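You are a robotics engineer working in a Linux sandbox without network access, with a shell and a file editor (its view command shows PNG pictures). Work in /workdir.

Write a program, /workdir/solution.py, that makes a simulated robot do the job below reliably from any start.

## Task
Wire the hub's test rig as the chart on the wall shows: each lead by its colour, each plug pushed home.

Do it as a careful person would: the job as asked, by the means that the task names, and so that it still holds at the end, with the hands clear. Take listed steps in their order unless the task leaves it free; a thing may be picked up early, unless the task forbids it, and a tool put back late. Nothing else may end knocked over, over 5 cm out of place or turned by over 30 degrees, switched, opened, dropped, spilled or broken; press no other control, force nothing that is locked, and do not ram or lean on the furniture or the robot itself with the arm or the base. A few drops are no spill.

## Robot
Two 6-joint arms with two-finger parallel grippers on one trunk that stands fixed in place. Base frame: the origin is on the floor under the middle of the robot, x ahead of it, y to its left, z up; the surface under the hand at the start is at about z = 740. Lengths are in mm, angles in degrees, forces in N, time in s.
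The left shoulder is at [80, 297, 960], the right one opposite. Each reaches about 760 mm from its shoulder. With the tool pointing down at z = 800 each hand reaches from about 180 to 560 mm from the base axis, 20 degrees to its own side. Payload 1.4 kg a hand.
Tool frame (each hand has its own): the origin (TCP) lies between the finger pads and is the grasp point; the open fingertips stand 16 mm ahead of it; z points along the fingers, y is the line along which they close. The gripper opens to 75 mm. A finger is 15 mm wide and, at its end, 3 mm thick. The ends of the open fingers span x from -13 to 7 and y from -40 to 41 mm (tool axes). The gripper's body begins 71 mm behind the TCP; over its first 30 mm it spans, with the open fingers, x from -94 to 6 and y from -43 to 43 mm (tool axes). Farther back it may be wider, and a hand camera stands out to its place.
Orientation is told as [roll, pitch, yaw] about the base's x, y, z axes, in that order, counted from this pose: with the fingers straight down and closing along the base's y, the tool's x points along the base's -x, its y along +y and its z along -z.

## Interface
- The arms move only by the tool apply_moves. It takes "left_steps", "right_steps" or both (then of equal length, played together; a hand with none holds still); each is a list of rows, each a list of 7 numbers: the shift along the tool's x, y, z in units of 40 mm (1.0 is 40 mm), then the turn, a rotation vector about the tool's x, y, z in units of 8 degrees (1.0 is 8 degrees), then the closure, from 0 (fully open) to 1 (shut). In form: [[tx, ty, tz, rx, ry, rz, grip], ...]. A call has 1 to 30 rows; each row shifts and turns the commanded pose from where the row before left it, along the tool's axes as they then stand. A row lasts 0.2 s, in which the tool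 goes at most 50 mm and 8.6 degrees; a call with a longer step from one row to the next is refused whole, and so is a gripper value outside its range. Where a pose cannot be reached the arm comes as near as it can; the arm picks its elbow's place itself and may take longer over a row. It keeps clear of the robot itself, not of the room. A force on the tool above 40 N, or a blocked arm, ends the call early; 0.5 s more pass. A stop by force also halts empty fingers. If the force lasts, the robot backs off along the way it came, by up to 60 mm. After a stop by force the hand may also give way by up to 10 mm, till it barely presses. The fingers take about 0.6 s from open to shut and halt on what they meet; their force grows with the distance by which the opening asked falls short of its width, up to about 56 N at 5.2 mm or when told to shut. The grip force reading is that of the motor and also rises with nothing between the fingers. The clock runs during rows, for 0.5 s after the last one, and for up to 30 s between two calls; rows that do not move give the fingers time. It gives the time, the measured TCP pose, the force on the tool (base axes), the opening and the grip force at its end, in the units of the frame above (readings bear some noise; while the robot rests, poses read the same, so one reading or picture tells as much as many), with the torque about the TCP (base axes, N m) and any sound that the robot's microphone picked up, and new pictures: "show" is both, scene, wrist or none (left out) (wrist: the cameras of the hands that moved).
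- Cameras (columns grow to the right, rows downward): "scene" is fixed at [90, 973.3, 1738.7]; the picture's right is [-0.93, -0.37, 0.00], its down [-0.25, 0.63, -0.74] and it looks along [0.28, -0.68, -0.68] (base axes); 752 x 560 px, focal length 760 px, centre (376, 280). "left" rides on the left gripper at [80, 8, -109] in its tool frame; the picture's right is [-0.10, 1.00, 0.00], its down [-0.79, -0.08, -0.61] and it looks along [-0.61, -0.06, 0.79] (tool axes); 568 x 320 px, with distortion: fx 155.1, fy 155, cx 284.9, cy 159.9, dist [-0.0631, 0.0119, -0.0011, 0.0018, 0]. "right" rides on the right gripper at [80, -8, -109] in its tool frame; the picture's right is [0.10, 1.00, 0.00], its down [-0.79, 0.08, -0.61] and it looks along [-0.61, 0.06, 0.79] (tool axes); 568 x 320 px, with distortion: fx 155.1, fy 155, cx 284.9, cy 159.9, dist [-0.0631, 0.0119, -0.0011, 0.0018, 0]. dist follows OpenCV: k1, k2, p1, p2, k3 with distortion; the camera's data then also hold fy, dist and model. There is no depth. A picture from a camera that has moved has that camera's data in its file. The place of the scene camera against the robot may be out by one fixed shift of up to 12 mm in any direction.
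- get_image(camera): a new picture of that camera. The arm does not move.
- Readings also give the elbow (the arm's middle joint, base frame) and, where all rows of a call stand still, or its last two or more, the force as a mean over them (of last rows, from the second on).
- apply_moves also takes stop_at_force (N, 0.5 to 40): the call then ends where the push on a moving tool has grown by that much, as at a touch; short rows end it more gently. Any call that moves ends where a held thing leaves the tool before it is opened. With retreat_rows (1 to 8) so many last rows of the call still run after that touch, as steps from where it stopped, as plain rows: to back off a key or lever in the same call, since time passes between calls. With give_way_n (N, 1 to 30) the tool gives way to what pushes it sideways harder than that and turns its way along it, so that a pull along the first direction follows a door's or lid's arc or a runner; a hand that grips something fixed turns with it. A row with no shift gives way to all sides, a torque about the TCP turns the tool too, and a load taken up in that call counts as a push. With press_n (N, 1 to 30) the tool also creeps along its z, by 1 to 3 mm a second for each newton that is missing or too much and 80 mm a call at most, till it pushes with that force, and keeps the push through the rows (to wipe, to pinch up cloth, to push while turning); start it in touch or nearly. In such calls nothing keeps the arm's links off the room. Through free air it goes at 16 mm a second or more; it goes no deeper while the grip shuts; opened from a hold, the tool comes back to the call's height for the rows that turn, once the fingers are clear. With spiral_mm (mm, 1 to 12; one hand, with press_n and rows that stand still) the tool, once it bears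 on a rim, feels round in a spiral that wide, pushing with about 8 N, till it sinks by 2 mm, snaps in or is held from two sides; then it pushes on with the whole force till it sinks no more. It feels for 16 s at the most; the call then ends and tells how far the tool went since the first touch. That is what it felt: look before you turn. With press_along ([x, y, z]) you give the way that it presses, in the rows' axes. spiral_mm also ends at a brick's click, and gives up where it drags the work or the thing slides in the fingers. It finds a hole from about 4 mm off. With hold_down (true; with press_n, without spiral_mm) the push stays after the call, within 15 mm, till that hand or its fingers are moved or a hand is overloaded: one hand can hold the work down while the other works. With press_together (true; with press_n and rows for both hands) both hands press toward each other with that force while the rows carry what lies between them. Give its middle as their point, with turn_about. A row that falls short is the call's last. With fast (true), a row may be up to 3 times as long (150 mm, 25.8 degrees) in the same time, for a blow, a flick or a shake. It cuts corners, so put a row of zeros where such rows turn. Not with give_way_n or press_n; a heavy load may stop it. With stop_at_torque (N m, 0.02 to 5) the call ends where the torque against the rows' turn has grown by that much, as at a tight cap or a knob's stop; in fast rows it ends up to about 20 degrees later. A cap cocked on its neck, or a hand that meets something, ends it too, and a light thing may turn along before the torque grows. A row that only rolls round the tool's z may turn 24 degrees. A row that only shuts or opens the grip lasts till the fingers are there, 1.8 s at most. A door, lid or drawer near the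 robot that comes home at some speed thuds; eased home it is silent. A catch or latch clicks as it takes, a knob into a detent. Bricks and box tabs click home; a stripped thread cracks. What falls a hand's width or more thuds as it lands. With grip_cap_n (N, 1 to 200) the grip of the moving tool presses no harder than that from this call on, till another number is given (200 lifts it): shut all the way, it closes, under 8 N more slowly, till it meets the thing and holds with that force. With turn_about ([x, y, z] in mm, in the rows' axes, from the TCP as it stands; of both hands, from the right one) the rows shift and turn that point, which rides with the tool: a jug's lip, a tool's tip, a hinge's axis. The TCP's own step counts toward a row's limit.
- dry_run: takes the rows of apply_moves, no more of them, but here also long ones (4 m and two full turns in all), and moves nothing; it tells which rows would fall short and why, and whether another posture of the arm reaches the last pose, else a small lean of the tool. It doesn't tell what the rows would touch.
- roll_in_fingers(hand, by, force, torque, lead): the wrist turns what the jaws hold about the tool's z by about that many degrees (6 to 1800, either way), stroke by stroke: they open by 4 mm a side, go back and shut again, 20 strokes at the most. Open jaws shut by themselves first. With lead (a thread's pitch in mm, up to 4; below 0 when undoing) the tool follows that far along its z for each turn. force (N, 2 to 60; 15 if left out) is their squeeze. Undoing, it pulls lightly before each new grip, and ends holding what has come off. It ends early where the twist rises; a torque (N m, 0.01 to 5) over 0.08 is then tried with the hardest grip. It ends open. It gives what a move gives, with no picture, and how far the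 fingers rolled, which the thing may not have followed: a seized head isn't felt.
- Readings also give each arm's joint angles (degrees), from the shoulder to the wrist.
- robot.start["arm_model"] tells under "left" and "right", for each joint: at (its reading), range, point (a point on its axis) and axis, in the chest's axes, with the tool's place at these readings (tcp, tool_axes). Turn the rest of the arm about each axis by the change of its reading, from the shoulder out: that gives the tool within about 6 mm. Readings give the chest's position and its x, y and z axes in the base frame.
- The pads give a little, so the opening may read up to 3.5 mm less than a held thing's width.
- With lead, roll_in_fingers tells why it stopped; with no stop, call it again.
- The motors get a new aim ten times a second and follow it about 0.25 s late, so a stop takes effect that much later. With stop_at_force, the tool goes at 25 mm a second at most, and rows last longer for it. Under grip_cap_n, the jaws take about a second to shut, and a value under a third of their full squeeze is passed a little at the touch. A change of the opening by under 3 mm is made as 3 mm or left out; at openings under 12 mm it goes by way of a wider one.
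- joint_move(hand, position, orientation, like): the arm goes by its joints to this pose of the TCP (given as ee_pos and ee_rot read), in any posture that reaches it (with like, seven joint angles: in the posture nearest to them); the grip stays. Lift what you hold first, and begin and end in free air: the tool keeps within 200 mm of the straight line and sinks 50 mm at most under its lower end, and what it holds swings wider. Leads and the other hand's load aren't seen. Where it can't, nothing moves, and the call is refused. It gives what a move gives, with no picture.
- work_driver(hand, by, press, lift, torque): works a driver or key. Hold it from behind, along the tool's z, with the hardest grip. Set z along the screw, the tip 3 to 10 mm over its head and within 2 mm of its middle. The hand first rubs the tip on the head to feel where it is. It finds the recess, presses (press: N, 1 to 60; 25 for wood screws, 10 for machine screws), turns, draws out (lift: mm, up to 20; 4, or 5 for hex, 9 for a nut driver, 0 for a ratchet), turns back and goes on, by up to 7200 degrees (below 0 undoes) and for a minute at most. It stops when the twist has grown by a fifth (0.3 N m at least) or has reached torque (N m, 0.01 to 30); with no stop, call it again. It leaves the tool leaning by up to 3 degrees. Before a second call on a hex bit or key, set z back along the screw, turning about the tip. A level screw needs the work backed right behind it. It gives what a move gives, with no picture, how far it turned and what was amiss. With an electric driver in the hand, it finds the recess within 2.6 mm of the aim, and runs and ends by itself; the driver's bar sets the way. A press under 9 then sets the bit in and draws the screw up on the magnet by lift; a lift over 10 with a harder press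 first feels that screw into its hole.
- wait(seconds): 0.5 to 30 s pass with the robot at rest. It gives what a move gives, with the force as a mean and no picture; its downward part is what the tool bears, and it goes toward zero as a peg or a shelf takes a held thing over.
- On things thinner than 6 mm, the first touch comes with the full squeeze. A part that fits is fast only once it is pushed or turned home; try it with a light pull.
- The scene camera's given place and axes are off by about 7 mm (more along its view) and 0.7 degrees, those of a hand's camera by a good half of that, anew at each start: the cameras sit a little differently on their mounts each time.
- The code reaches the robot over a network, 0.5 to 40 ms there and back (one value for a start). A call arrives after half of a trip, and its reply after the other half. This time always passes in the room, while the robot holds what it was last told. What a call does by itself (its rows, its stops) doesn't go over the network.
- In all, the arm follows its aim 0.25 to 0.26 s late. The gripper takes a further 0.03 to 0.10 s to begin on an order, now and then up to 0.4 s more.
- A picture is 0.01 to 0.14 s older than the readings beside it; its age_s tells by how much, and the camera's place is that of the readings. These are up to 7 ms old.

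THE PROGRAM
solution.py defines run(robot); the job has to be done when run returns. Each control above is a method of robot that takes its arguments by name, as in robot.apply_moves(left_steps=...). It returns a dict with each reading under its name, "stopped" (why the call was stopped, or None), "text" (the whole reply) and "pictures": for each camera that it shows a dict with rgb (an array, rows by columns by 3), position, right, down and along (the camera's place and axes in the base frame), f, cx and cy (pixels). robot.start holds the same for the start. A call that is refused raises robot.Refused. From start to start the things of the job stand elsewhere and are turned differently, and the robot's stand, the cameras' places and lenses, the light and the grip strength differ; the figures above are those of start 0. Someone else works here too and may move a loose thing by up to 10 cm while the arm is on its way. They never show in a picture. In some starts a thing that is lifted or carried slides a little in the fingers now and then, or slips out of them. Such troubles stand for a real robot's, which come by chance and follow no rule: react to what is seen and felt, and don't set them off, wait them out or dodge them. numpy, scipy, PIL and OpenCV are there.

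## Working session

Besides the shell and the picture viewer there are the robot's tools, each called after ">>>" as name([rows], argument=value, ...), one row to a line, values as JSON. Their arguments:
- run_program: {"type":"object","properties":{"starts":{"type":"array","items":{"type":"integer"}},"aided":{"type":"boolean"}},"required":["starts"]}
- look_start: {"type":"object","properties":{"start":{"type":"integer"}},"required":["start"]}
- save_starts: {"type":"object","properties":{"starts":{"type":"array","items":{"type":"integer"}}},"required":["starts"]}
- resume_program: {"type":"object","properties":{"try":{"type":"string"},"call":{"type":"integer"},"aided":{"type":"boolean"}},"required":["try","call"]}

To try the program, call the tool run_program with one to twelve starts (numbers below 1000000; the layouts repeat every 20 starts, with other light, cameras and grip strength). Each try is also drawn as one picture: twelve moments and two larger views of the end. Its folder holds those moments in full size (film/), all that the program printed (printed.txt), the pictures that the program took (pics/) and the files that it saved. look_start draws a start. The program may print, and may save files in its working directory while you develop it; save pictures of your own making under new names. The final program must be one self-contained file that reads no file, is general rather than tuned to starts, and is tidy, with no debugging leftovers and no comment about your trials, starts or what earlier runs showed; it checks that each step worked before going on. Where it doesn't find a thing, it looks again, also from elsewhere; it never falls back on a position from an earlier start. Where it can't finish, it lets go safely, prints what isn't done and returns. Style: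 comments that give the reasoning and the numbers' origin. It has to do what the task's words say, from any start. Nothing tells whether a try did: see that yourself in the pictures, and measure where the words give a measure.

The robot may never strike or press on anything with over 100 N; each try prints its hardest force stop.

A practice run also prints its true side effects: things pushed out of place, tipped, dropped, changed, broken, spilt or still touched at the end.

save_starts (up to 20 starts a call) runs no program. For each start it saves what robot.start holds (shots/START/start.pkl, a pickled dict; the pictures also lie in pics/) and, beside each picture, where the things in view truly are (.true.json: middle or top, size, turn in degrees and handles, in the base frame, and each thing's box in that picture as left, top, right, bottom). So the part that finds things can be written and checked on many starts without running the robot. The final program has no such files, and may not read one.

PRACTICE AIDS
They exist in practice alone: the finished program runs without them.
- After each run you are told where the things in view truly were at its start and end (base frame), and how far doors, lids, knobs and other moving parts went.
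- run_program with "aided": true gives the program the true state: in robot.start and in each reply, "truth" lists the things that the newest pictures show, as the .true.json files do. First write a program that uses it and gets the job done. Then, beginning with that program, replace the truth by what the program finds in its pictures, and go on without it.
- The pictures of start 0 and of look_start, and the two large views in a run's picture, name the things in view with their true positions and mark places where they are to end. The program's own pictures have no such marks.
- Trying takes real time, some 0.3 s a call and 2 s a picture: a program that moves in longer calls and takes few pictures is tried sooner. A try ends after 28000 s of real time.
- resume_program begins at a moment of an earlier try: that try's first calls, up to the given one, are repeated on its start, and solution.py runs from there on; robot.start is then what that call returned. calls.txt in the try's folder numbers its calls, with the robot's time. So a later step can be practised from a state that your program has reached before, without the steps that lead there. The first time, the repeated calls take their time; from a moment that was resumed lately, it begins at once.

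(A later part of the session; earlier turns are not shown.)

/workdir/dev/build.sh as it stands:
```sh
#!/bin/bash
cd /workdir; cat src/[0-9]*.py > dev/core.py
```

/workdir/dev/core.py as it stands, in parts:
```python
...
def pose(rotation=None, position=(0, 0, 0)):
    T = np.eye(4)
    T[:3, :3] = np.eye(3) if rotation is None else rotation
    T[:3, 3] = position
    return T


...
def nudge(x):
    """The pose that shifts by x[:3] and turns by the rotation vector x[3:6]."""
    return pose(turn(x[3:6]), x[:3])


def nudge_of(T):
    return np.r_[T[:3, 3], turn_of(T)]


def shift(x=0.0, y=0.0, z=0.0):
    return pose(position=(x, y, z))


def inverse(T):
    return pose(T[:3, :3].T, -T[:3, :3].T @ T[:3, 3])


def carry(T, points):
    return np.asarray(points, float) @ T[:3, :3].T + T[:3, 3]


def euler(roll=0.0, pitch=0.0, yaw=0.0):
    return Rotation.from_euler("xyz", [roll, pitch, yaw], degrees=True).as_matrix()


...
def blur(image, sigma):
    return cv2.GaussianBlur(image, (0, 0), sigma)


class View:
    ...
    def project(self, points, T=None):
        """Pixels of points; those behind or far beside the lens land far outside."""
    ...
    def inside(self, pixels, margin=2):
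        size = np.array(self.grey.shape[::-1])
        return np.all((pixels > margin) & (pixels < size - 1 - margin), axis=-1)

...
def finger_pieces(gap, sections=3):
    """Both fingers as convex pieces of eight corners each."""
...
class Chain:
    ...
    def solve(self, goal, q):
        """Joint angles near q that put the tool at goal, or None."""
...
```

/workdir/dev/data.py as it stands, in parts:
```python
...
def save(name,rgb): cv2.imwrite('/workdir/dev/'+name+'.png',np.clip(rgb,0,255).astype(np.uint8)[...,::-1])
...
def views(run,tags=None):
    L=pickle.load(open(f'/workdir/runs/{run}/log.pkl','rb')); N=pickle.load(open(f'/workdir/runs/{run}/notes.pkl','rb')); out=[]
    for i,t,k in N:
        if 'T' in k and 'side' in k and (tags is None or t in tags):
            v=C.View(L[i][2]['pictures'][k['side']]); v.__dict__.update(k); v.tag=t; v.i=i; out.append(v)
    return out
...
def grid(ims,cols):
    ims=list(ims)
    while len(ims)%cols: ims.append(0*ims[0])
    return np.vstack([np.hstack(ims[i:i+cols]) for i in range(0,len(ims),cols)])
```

View /workdir/dev/a.png

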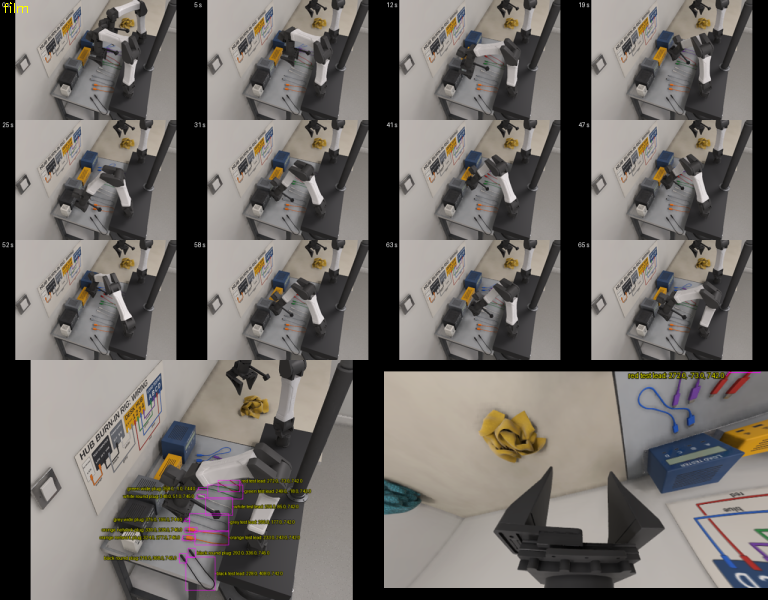

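```bash
cd /workdir; cat > src/40_plugs.py <<'E'
# ----------------------------------------------------------------- the plugs
# A plug's frame has its origin in the middle of the shoulder where the metal
# tip leaves the body, x towards the tip and z up as the plug lies.


class Plug:
    """One make of plug: body and tip as (length, width, height), and the cone that takes the cord."""

    def __init__(self, body, tip, cone, round_=False):
        self.body, self.tip, self.cone, self.round = body, tip, cone, round_
        length, wide, narrow = cone
        self.parts = [prism(0, tip[0], tip[1:], tip[1:], round_),
                      prism(-body[0], 0, body[1:], body[1:], round_),
                      prism(-body[0] - length, -body[0], (narrow, narrow), (wide, wide), True)]


def prism(back, front, back_size, front_size, round_):
    """The faces of a box or cone along x, as quadrilaterals with their outward normals."""
    if round_:
        angles = np.arange(10) * np.pi / 5
        ring = 0.51 * np.c_[np.cos(angles), np.sin(angles)]
    else:
        ring = 0.5 * np.array([(1, 1), (-1, 1), (-1, -1), (1, -1)])
    n = len(ring)
    a, b = np.c_[np.full(n, back), ring * back_size], np.c_[np.full(n, front), ring * front_size]
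    faces = [(a[k], a[(k + 1) % n], b[(k + 1) % n], b[k]) for k in range(n)]
    for k in range(n // 2 - 1):
        corners = [k, k + 1, n - 2 - k, n - 1 - k]
        faces += [b[corners], a[corners[::-1]]]
    faces = np.array(faces)
    normals = np.cross(faces[:, 2] - faces[:, 0], faces[:, 3] - faces[:, 1])
    return faces, normals / np.linalg.norm(normals, axis=1, keepdims=True)


PLUGS = {
    "wide": Plug((24, 16, 8), (12, 12, 4.5), (9, 6, 4)),
    "narrow": Plug((25, 12, 7), (7, 8.4, 2.6), (10, 6, 4)),
    "round": Plug((26, 10, 10), (10, 5.5, 5.5), (10, 7, 4), True),
    "network": Plug((25, 14, 12), (14, 11.7, 8), (10, 7, 4)),
}


def edge_ramps(corners, pixels):
    """For polygons (..., corner, 2), clockwise on the screen: how much of each pixel lies within each edge."""
    along = np.roll(corners, -1, axis=-2) - corners
    inward = np.stack([along[..., 1], -along[..., 0]], -1) / (np.linalg.norm(along, axis=-1, keepdims=True) + 1e-9)
    depth = inward.astype(np.float32) @ pixels.T - (inward * corners).sum(-1, keepdims=True).astype(np.float32)
    return np.clip(depth + 0.5, 0, 1)


class Patch:
    """The part of a picture round a plug, and how well a pose of the plug explains it.

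    The plug is drawn as layers whose colours are left free (so light and
    reflections need not be known); the best colours follow by least squares.
    """

    def __init__(self, view, plug, T, margin=6):
        self.view = view
        outline = view.project(carry(T, np.concatenate([faces.reshape(-1, 3) for faces, _ in plug.parts])))
        self.low = np.maximum(np.floor(outline.min(0)).astype(int) - margin, 0)
        high = np.minimum(np.ceil(outline.max(0)).astype(int) + margin + 1, view.grey.shape[::-1])
        self.usable = bool(np.all(high - self.low > 2 * margin) and np.all(high - self.low < 200))
        if not self.usable:
            return
        self.shape = tuple((high - self.low)[::-1])
        self.pixels = np.stack(np.meshgrid(*map(np.arange, self.shape[::-1])), -1).reshape(-1, 2).astype(np.float32)
        self.image = blur(view.rgb[self.low[1]:high[1], self.low[0]:high[0]], 0.5).reshape(-1, 3)
        self.fingers = np.zeros(len(self.pixels), np.float32)
        for piece in finger_pieces(view.gap, 4):
            hull = cv2.convexHull(view.project(carry(view.tool, piece)).astype(np.float32), clockwise=True)[:, 0]
            self.fingers = np.maximum(self.fingers, edge_ramps(hull - self.low, self.pixels).min(0))
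        cover = 1 - self.layers(plug, T)[:, :, -1]
        distance = cv2.distanceTransform((cover < 0.5).astype(np.uint8), cv2.DIST_L2, 3).ravel()
        hidden = cv2.dilate(self.fingers.reshape(self.shape), np.ones((3, 3))).ravel()
        self.used = np.flatnonzero((distance <= margin) & (hidden < 0.5))
        self.usable = len(self.used) > 100
        self.weight = np.ones(len(self.used), np.float32)
        self.place = (self.pixels[self.used] - self.pixels[self.used].mean(0)) / 20 if self.usable else None

    def layers(self, plug, T):
        """Cover and shading of tip, body and cone, and what is left of the background."""
        eye = carry(inverse(T), self.view.T[:3, 3])
        free = np.ones(len(self.pixels), np.float32)
        drawn = np.zeros((3, 4, len(self.pixels)), np.float32)
        order = (0, 1, 2) if eye[0] > 0 else (2, 1, 0) if eye[0] < -plug.body[0] else (1, 0, 2)
        for k in order:
            faces, normals = plug.parts[k]
            facing = ((eye - faces[:, 0]) * normals).sum(1) > 0
            ramps = edge_ramps(self.view.project(carry(T, faces[facing])) - self.low, self.pixels)
            cover = np.maximum(ramps[:, 0] + ramps[:, 2] - 1, 0) * np.maximum(ramps[:, 1] + ramps[:, 3] - 1, 0)
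            drawn[k] = np.c_[np.ones(facing.sum()), normals[facing]].T.astype(np.float32) @ cover * free
            free = np.maximum(free - drawn[k, 0], 0)
        stack = np.vstack([drawn[0, [0, 2]], drawn[1], drawn[2, [0, 2, 3]], free])
        return blur(np.ascontiguousarray(stack.T).reshape(*self.shape, -1), 0.85)

    def basis(self, plug, T):
        layers = self.layers(plug, T)
        free = layers[:, :, -1]
        shade = [(free * blur(1 - free, sigma)).ravel()[self.used] for sigma in (2.0, 4.5)]   # its shadow
        layers = layers.reshape(len(self.pixels), -1)[self.used]
        return np.c_[layers, layers[:, -1:] * self.place, np.transpose(shade)]

    def explain(self, plug, T):
        """Fit the colours for this pose and weigh the pixels anew. Returns the weighted error."""
        basis, image = self.basis(plug, T), self.image[self.used]
        for _ in range(2):
            weighted = basis * self.weight[:, None]
            self.solver = np.linalg.inv(weighted.T @ weighted + 0.03 * np.eye(basis.shape[1])) @ weighted.T
            self.colours = self.solver @ (image * self.weight[:, None])
            error = image - basis @ self.colours
            size = np.linalg.norm(error, axis=1)
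            self.noise = max(1.5 * np.median(size), 4.0)
            self.weight = 1 / np.sqrt(1 + (size / (2 * self.noise)) ** 2)
        self.weighted, self.model = weighted, basis @ self.colours
        return (error * self.weight[:, None]).ravel() / self.noise

    def change(self, plug, T):
        """How the drawing changes with another pose, beyond what other colours could do."""
        delta = (self.basis(plug, T) @ self.colours - self.model) * self.weight[:, None]
        return (delta - self.weighted @ (self.solver @ delta)).ravel() / self.noise


E
dev/build.sh; cd dev; cat > fitp.py <<'E'
from data import *
import time
V=[v for v in views('007_start10') if v.tag!='survey']+views('007_start10',['survey'])
tr=[t for t in V[0].truth if 'plug' in t['name']]
def mk(kind,x):
    r=kind=='round'
    return C.Plug((x[0],x[1],x[1] if r else x[2]),(x[3],x[4],x[4] if r else x[5]),x[6:9],r)
ims=[]
for t in [tr[i] for i in (1,3,7,8,9,4,5)]:
    kind=t['name'].split()[1]; p0=C.PLUGS[kind]; x=np.r_[p0.body,p0.tip,p0.cone].astype(float); x0=x.copy()
    T=C.pose(C.euler(0,0,t['yaw']+90),np.array(t['centre'])-[491,387,786])@C.shift(t['size'][2]/2-p0.tip[0])
    vs=sorted([v for v in V if v.fixed and v.inside(v.project(T[:3,3]),8)],key=lambda v:np.linalg.norm(v.T[:3,3]-T[:3,3]))[:10]
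    t0=time.time()
    for it in range(14):
        pl=mk(kind,x)
        if it%3==0: P=[p for p in (C.Patch(v,pl,T,8 if it<6 else 6) for v in vs) if p.usable]
        r=np.concatenate([p.explain(pl,T) for p in P]); J=[]
        for j in range(6): d=np.eye(6)[j]*(.2 if j<3 else .5); J.append(np.concatenate([p.change(pl,T@C.nudge(d)) for p in P])/d[j])
        for j in range(9): d=np.eye(9)[j]*.2; J.append(np.concatenate([p.change(mk(kind,x+d),T) for p in P])/.2 if it>4 else 0*r)
        J=np.array(J).T; w=np.r_[0,0,0,1,1,0,np.ones(9)*.3]
        dx=np.linalg.solve(J.T@J+np.diag(w+1e-3),J.T@r-w*np.r_[np.zeros(6),x-x0])*1.3; T=T@C.nudge(dx[:6]); x+=dx[6:]
    c=C.carry(T,[x[3]-t['size'][2]/2,0,0])
    print(t['name'],x,C.nudge_of(T),'rig at',np.array(t['centre'])-c,'noise',np.array([p.noise for p in P]).round(0),round(time.time()-t0))
    for p in P[1:8:3]:
        for src in (p.image[p.used],p.model):
            im=np.zeros((len(p.pixels),3),np.float32); im[p.used]=src; im=im.reshape(*p.shape,3)[::-1,::-1]; s=200/max(p.shape)
            im=cv2.resize(im,None,fx=s,fy=s); ims.append(cv2.copyMakeBorder(im,0,200-im.shape[0],0,200-im.shape[1],0))
save('a',grid(ims,6))
E
python3 fitp.py
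```

```text
black round plug [25.68  9.33 10.    7.86  4.02  5.5  13.5   6.62  3.41] [-187.74  -59.04  -42.96   -0.34    0.85  -36.59] rig at [491.9  386.02 787.78] noise [10. 13. 11. 13. 12. 19.  9. 12.] 3
orange network plug [25.21 13.53  9.69 10.4  12.96  6.79 14.17  7.78  3.65] [-149.18 -147.13  -41.      0.72   -1.42    9.21] rig at [493.1  387.39 787.37] noise [ 8. 14. 15. 14. 11. 18. 13. 16. 17. 15.] 4
white round plug [25.62  9.93 10.    8.01  3.95  5.5  12.78  7.32  4.14] [-129.38 -337.33  -42.64    9.68   -2.21   -8.42] rig at [492.19 386.09 788.03] noise [10. 18. 14. 14. 14. 14.  9. 12. 16.  9.] 6
green wide plug [25.24 15.43  7.44  7.75 12.52  3.33 12.57  8.25  4.42] [-119.57 -386.07  -44.      1.09   -0.71    7.68] rig at [492.18 387.04 788.2 ] noise [11. 10. 12. 13. 10.  7.  8. 13. 11.  9.] 4
green narrow plug [24.82 12.43  6.08  5.17  9.03  1.5  13.85  8.17  4.94] [-120.3  -418.66  -44.24    7.2    -2.29    0.43] rig at [492.12 385.74 787.88] noise [10.  9. 11. 12.  8. 14. 10. 10. 13. 12.] 4
grey wide plug [25.17 15.59  5.83  7.65 10.66  1.37 10.89  6.46  5.04] [-103.12 -191.96  -42.49    1.81   -2.48   -0.14] rig at [492.95 386.92 787.13] noise [ 9.  7. 10.  9. 12. 12. 12. 12. 12.  9.] 3
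grey narrow plug [25.43 12.61  8.02  4.03 10.16  6.29 12.99  8.69  4.83] [-103.52 -230.18  -44.76   11.41   -2.08    2.79] rig at [493.46 385.94 788.46] noise [10. 11.  9. 10. 12. 15. 10. 10. 11. 14.] 4
```

View /workdir/dev/a.png

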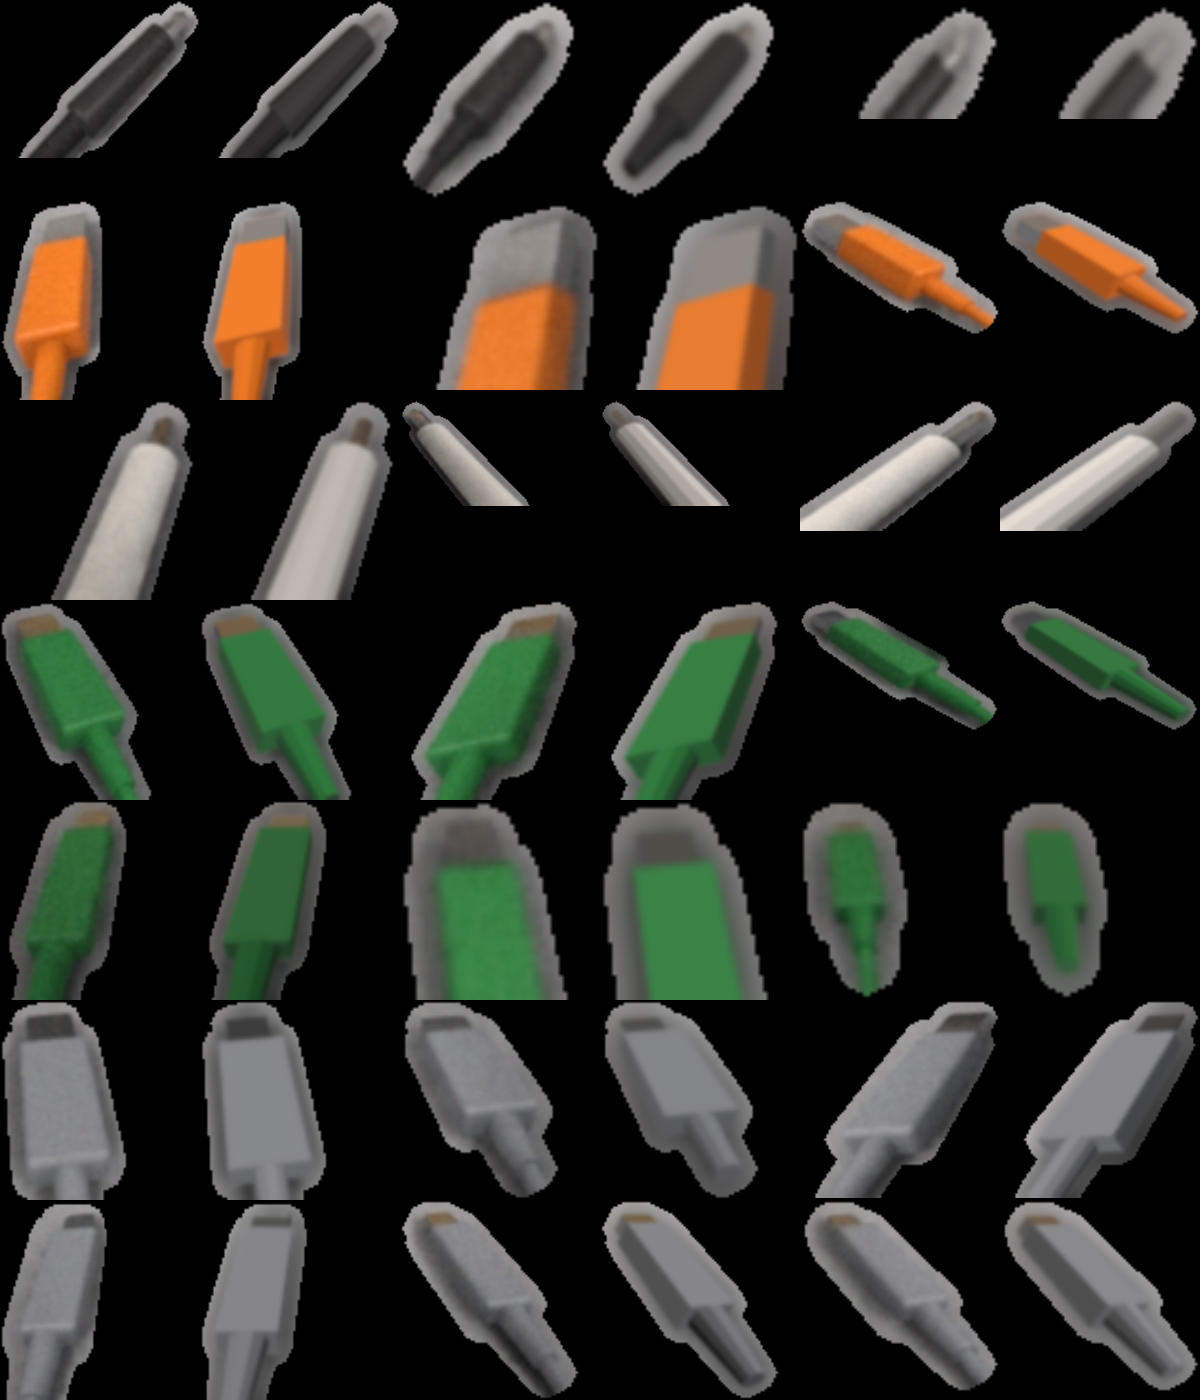

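```bash
cd /workdir; ls; ls src dev runs; cat src/10_geometry.py src/20_rig.py
```

```text
dev
pics
runs
shots
solution.py
src
start0
dev:
__pycache__
a.png
ba.pkl
ba.py
build.sh
core.py
data.py
drv.py
exp.py
fitf.py
fitp.py
fitw.py
geo.py
meas.py
mont.py
rec.py
sc0.png
sc12.png
sc16.png
sc4.png
sc8.png
sid.py
sid2.py
t1.py
tex.png
tex2.pkl

runs:
002_start17
003_start17
004_start17
004_start37
004_start57
005_start17
006_start0
006_start11
006_start16
006_start2
006_start6
006_start9
007_start10

src:
10_geometry.py
20_rig.py
30_arm.py
40_plugs.py
import cv2
import numpy as np
from PIL import Image, ImageDraw, ImageFont
from scipy.optimize import least_squares
from scipy.spatial.transform import Rotation

# ------------------------------------------------------------------ geometry
# Poses are 4 x 4 matrices, lengths are mm and angles degrees. The "rig frame"
# has its origin in the middle of the first socket, x into the boxes' common
# front, y to the left and z up.

FINGERS_DOWN = np.diag([-1.0, 1.0, -1.0])


def pose(rotation=None, position=(0, 0, 0)):
    T = np.eye(4)
    T[:3, :3] = np.eye(3) if rotation is None else rotation
    T[:3, 3] = position
    return T


def turn(vector):
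    """Rotation matrix of a rotation vector in degrees."""
    return cv2.Rodrigues(np.radians(np.asarray(vector, float)))[0]


def turn_of(rotation):
    return Rotation.from_matrix(rotation[:3, :3]).as_rotvec(degrees=True)


def nudge(x):
    """The pose that shifts by x[:3] and turns by the rotation vector x[3:6]."""
    return pose(turn(x[3:6]), x[:3])


def nudge_of(T):
    return np.r_[T[:3, 3], turn_of(T)]


def shift(x=0.0, y=0.0, z=0.0):
    return pose(position=(x, y, z))


def inverse(T):
    return pose(T[:3, :3].T, -T[:3, :3].T @ T[:3, 3])


def carry(T, points):
    return np.asarray(points, float) @ T[:3, :3].T + T[:3, 3]


def euler(roll=0.0, pitch=0.0, yaw=0.0):
    return Rotation.from_euler("xyz", [roll, pitch, yaw], degrees=True).as_matrix()


def leaning(position, lean, yaw=0.0):
    """Tool pose with the fingers pointing down and `lean` degrees forward."""
    return pose(euler(0, -lean, yaw) @ FINGERS_DOWN, position)


def heading(T):
    """Which way a pose's x axis points, seen from above."""
    return np.degrees(np.arctan2(T[1, 0], T[0, 0]))


def blur(image, sigma):
    return cv2.GaussianBlur(image, (0, 0), sigma)


class View:
    """A picture together with its lens and the pose T of its camera."""

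    def __init__(self, picture):
        self.rgb = picture["rgb"].astype(np.float32)
        self.grey = self.rgb @ np.float32([0.4, 0.45, 0.15])
        self.focal = np.array([picture["f"], picture.get("fy", picture["f"])], float)
        self.centre = np.array([picture["cx"], picture["cy"]], float)
        self.dist = np.array(picture.get("dist", np.zeros(5)), float)
        axes = np.array([picture[k] for k in ("right", "down", "along")], float).T
        self.told = pose(Rotation.from_matrix(axes).as_matrix(), picture["position"])
        self.T = self.told

    def project(self, points, T=None):
        """Pixels of points; those behind or far beside the lens land far outside."""
        T = self.T if T is None else T
        q = (np.asarray(points, float) - T[:3, 3]) @ T[:3, :3]
        depth = np.maximum(q[..., 2], 1e-3)
        x, y = np.clip(q[..., 0] / depth, -4, 4), np.clip(q[..., 1] / depth, -4, 4)
        k1, k2, p1, p2, k3 = self.dist
        r2 = x * x + y * y
        k = 1 + r2 * (k1 + r2 * (k2 + r2 * k3))
        u = x * k + 2 * p1 * x * y + p2 * (r2 + 2 * x * x)
        v = y * k + 2 * p2 * x * y + p1 * (r2 + 2 * y * y)
        return np.stack([u, v], -1) * self.focal + self.centre

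    def rays(self, pixels):
        matrix = np.array([[self.focal[0], 0, self.centre[0]], [0, self.focal[1], self.centre[1]], [0, 0, 1]])
        flat = cv2.undistortPoints(np.asarray(pixels, float).reshape(-1, 1, 2), matrix, self.dist)[:, 0]
        return np.c_[flat, np.ones(len(flat))] @ self.T[:3, :3].T

    def on_level(self, pixels, z):
        rays = self.rays(pixels)
        return self.T[:3, 3] + rays * ((z - self.T[2, 3]) / rays[:, 2])[:, None]

    def inside(self, pixels, margin=2):
        size = np.array(self.grey.shape[::-1])
        return np.all((pixels > margin) & (pixels < size - 1 - margin), axis=-1)

    @staticmethod
    def sample(image, pixels):
        pixels = pixels.astype(np.float32)
        return cv2.remap(image, pixels[..., 0], pixels[..., 1], cv2.INTER_LINEAR, borderMode=cv2.BORDER_REPLICATE)


# ------------------------------------------------------------------- the rig
# The rig's make: five boxes screwed to one plate, their fronts flush and all
# sockets in one row. The numbers were measured from close pictures (good to
# 0.2 mm); "s" is the distance to the right of the first socket, so y = -s.

BENCH = -46.0   # the bench top lies this far under the row of sockets
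WALL = 157.0    # and the chart this far behind the fronts

SOCKETS = {     # name: (s, the kind of plug that it takes)
    "network LAN": (0, "network"), "computer LAN": (60, "network"),
    "computer 12 V": (96, "round"), "computer USB": (132, "wide"),
    "supply 12 V": (196, "round"), "supply 5 V": (236, "round"),
    "hub 5 V": (302, "round"), "hub HOST": (332, "narrow"),
    "hub 1": (362, "wide"), "hub 2": (392, "wide"), "hub 3": (422, "wide"), "hub 4": (452, "wide"),
    "tester A": (533, "narrow"), "tester B": (569, "narrow"),
    "tester C": (605, "narrow"), "tester D": (641, "narrow"),
}
MOUTHS = {"network": (13.2, 9.4), "round": (6.2, 6.2), "wide": (13.0, 5.4), "narrow": (9.2, 3.4)}
FRONTS = [      # left, right, bottom, top, grey of the paint, grey of the print
    (-22, 24, -43, 38, 180, 35), (41, 152, -43, 49, 46, 200), (172, 260, -43, 78, 85, 205),
    (283.5, 470, -15, 39, 118, 35), (503, 669, -43, 79, 60, 205),
]
DISPLAYS = [(180.2, 254.0, 34.1, 57.9), (520.0, 653.5, 34.1, 57.9)]
LABELS = [      # text, middle (s, z), width, height
    ("NETWORK", 0.23, 31.46, 39.6, 5.7), ("LAN", 0.58, 17.61, 23.8, 8.6),
    ("TEST COMPUTER", 96.87, 41.47, 97.4, 8.4), ("LAN", 60.37, 17.63, 23.9, 8.7),
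    ("12 V", 96.34, 17.84, 25.1, 8.7), ("USB", 131.98, 17.78, 24.3, 8.8),
    ("POWER SUPPLY", 217.45, 71.51, 78.0, 7.1), ("12 V", 196.28, 17.69, 25.1, 8.7),
    ("5 V", 236.11, 17.61, 23.3, 11.0), ("DESK HUB", 376.93, 31.52, 67.0, 9.3),
    ("5 V", 302.0, 17.64, 23.4, 10.9), ("HOST", 332.1, 17.64, 25.2, 6.5),
    ("1", 360.79, 17.6, 5.3, 10.9), ("2", 391.49, 17.71, 7.9, 10.9),
    ("3", 421.54, 17.67, 7.7, 10.9), ("4", 451.59, 17.53, 9.1, 11.1),
    ("LOAD TESTER", 586.41, 71.49, 90.3, 9.5), ("A", 532.5, 17.42, 10.9, 11.2),
    ("B", 568.62, 17.67, 9.6, 10.9), ("C", 604.49, 17.71, 10.0, 11.0), ("D", 640.58, 17.66, 9.6, 10.8),
]
STRIP = (-70.0, 720.0, -60.0, 120.0)   # the part of the front plane that is looked at


def draw_front():
    """The rig's front as a grey drawing, 4 pixels to the mm."""
    image = np.full((int(4 * (STRIP[3] - STRIP[2])), int(4 * (STRIP[1] - STRIP[0]))), 120, np.float32)
    s = STRIP[0] + (np.arange(image.shape[1]) + 0.5) / 4
    z = STRIP[3] - (np.arange(image.shape[0]) + 0.5) / 4

    def paint(cover, grey):
        image[:] += np.clip(cover, 0, 1) * (grey - image)

    def box(left, right, bottom, top):
        across = np.clip(4 * np.minimum(s - left, right - s) + 0.5, 0, 1)
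        return np.outer(np.clip(4 * np.minimum(z - bottom, top - z) + 0.5, 0, 1), across)

    for *edges, grey, _ in FRONTS:
        paint(box(*edges), grey)
    for left, right, bottom, top in DISPLAYS:
        paint(box(left - 1, right + 1, bottom - 1, top + 1), 35)
        paint(box(left, right, bottom, top), 133)
    for at, kind in SOCKETS.values():
        for rim, grey in ((0.9, 105), (0, 35)):
            w, h = np.array(MOUTHS[kind]) / 2 + rim
            disc = 4 * (w - np.hypot(s - at, z[:, None])) + 0.5
            paint(disc if kind == "round" else box(at - w, at + w, -h, h), grey)
    font = ImageFont.load_default(100)
    for text, at, level, width, height in LABELS:
        sheet = Image.new("L", (1100, 160))
        ImageDraw.Draw(sheet).text((20, 10), text, 255, font, stroke_width=3)
        word = np.asarray(sheet.crop(sheet.getbbox()), np.float32) / 255
        u = ((s - at) / width + 0.5) * word.shape[1] + 9.5
        v = ((level - z) / height + 0.5) * word.shape[0] + 9.5
        cover = View.sample(blur(np.pad(word, 10), 2), np.stack(np.meshgrid(u, v), -1))
        paint(cover, next(f[5] for f in FRONTS if f[0] < at < f[1]))
    return image


def landmarks():
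    """Small patches of the front (left, right, bottom, top) that fix a camera well."""
    patches = []
    for _, at, level, width, height in LABELS:
        pieces = max(1, round(width / 30))
        cuts = at + np.linspace(-1, 1, pieces + 1) * (width / 2 + (4 if width < 12 else 1.5))
        patches += [(a, b, level - height / 2 - 2, level + height / 2 + 2) for a, b in zip(cuts, cuts[1:])]
    for left, right, bottom, top in DISPLAYS:
        patches += [(left - 4, left + 12, bottom - 4, top + 4), (right - 12, right + 4, bottom - 4, top + 4)]
    return patches


class RigFinder:
    """Finds where a camera is from the print on the rig's front.

    The picture is redrawn as the front would look from straight ahead if the
    camera's guessed pose were right. Where patches of the drawing turn up in
    it tells how the pose has to be corrected; this is done from coarse to fine.
    """

    def __init__(self):
        self.drawing = draw_front()
        self.scaled = {}
        self.fine = landmarks()
        self.coarse = [(-22, 24, -10, 38), (41, 152, -10, 49), (172, 260, -10, 78), (283, 365, -15, 39),
                       (345, 410, -15, 39), (385, 470, -15, 39), (503, 590, -10, 79), (582, 669, -10, 79)]

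    def _scale(self, mm):
        if mm not in self.scaled:
            s = np.arange(STRIP[0], STRIP[1], mm)
            z = np.arange(STRIP[3], STRIP[2], -mm)
            S, Z = np.meshgrid(s, z)
            pixels = np.stack([4 * (S - STRIP[0]) - 0.5, 4 * (STRIP[3] - Z) - 0.5], -1)
            self.scaled[mm] = np.stack([0 * S, -S, Z], -1), View.sample(blur(self.drawing, 4 * mm), pixels)
        return self.scaled[mm]

    def matches(self, view, patches, mm, reach, least):
        """For each patch that is found: its place on the rig, its pixel and its likeness."""
        plane, drawing = self._scale(mm)
        pixels = view.project(plane)
        seen = view.inside(pixels)
        strip = view.sample(view.grey, pixels)
        places, found, likeness = [], [], []
        pad = int(reach / mm)
        for left, right, bottom, top in patches:
            u0, u1 = int((left - STRIP[0]) / mm), int((right - STRIP[0]) / mm) + 2
            v0, v1 = int((STRIP[3] - top) / mm), int((STRIP[3] - bottom) / mm) + 2
            a, b = max(u0 - pad, 0), max(v0 - pad, 0)
            if not seen[b:v1 + pad, a:u1 + pad].any():
                continue
            score = cv2.matchTemplate(strip[b:v1 + pad, a:u1 + pad], drawing[v0:v1, u0:u1], cv2.TM_CCOEFF_NORMED)
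            _, best, _, (i, j) = cv2.minMaxLoc(score)
            if best < least or not (0 < i < score.shape[1] - 1 and 0 < j < score.shape[0] - 1):
                continue
            if not seen[b + j:b + j + v1 - v0, a + i:a + i + u1 - u0].all():
                continue
            across, down = peak(score[j, i - 1:i + 2]), peak(score[j - 1:j + 2, i])
            middle = plane[(v0 + v1) // 2, (u0 + u1) // 2]
            places.append(middle)
            found.append(middle - mm * np.array([0, a + i + across - u0, b + j + down - v0]))
            likeness.append(best)
        return np.reshape(places, (-1, 3)), view.project(np.reshape(found, (-1, 3))), np.array(likeness)

    def locate(self, view, doubt):
        """Correct view.T, whose error (a nudge) has the covariance `doubt`.

        Returns the information matrix of what was seen, or None, with view.T
        left as it was, if too few landmarks agree.
        """
        guess = view.T
        whiten = np.linalg.inv(np.linalg.cholesky(doubt))
        stages = [(self.fine, 1.0, 8, 0.6, 1.0), (self.fine, 0.6, 3, 0.7, 0.2)]
        if np.trace(doubt[:3, :3]) > 6 ** 2:
            stages = [(self.coarse, 2.0, 50, 0.5, 3.0), (self.coarse, 2.0, 20, 0.5, 2.0)] + stages[:1] + stages
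        for patches, mm, reach, least, noise in stages:
            places, pixels, _ = self.matches(view, patches, mm, reach, least)
            if len(places) < 2:
                view.T = guess
                return None
            start = view.T

            def misfit(x):
                error = (view.project(places, start @ nudge(x)) - pixels) / noise
                error /= (1 + (error ** 2).sum(1, keepdims=True) / 4) ** 0.35   # lets wrong matches count little
                return np.r_[error.ravel(), whiten @ nudge_of(inverse(guess) @ start @ nudge(x))]

            fit = least_squares(misfit, np.zeros(6), x_scale=[1, 1, 1, 0.2, 0.2, 0.2], method="lm")
            view.T = start @ nudge(fit.x)
        agree = np.linalg.norm(view.project(places) - pixels, axis=1) < 0.5
        view.landmarks = int(agree.sum())
        if agree.sum() < 6 or agree.mean() < 0.6:
            view.T = guess
            return None
        seen = fit.jac[:-6][np.repeat(agree, 2)]
        return seen.T @ seen

    def discover(self, view, camera):
        """Find the rig in a picture whose camera has the pose `camera` over the floor. Returns the rig's pose or None.

        The hub, the one large yellow thing with that print, gives the first guess.
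        """
        hue, colour, light = cv2.split(cv2.cvtColor(blur(view.rgb, 1).astype(np.uint8), cv2.COLOR_RGB2HSV))
        yellow = (hue > 16) & (hue < 32) & (colour > 140) & (light > 70)
        _, _, stats, middles = cv2.connectedComponentsWithStats(yellow.astype(np.uint8))
        for blob in 1 + np.argsort(-stats[1:, cv2.CC_STAT_AREA])[:4]:
            view.T = camera
            hub = view.on_level(middles[blob], BENCH_HEIGHT - BENCH + 22)[0]
            for farther in (0, -30, 30, -60, 60):
                rig = shift(*(hub + [farther - 12, 377, -22]))
                view.T = inverse(rig) @ camera
                if self.locate(view, np.diag([25, 25, 25, 3, 3, 3]) ** 2) is not None and view.landmarks >= 9:
                    return camera @ inverse(view.T)
        return None


def peak(three):
    """Where a parabola through three neighbouring values peaks."""
    return 0.5 * (three[0] - three[2]) / min(three[0] - 2 * three[1] + three[2], -1e-9)


BENCH_HEIGHT = 740.0   # over the floor, as the robot's description gives it
```

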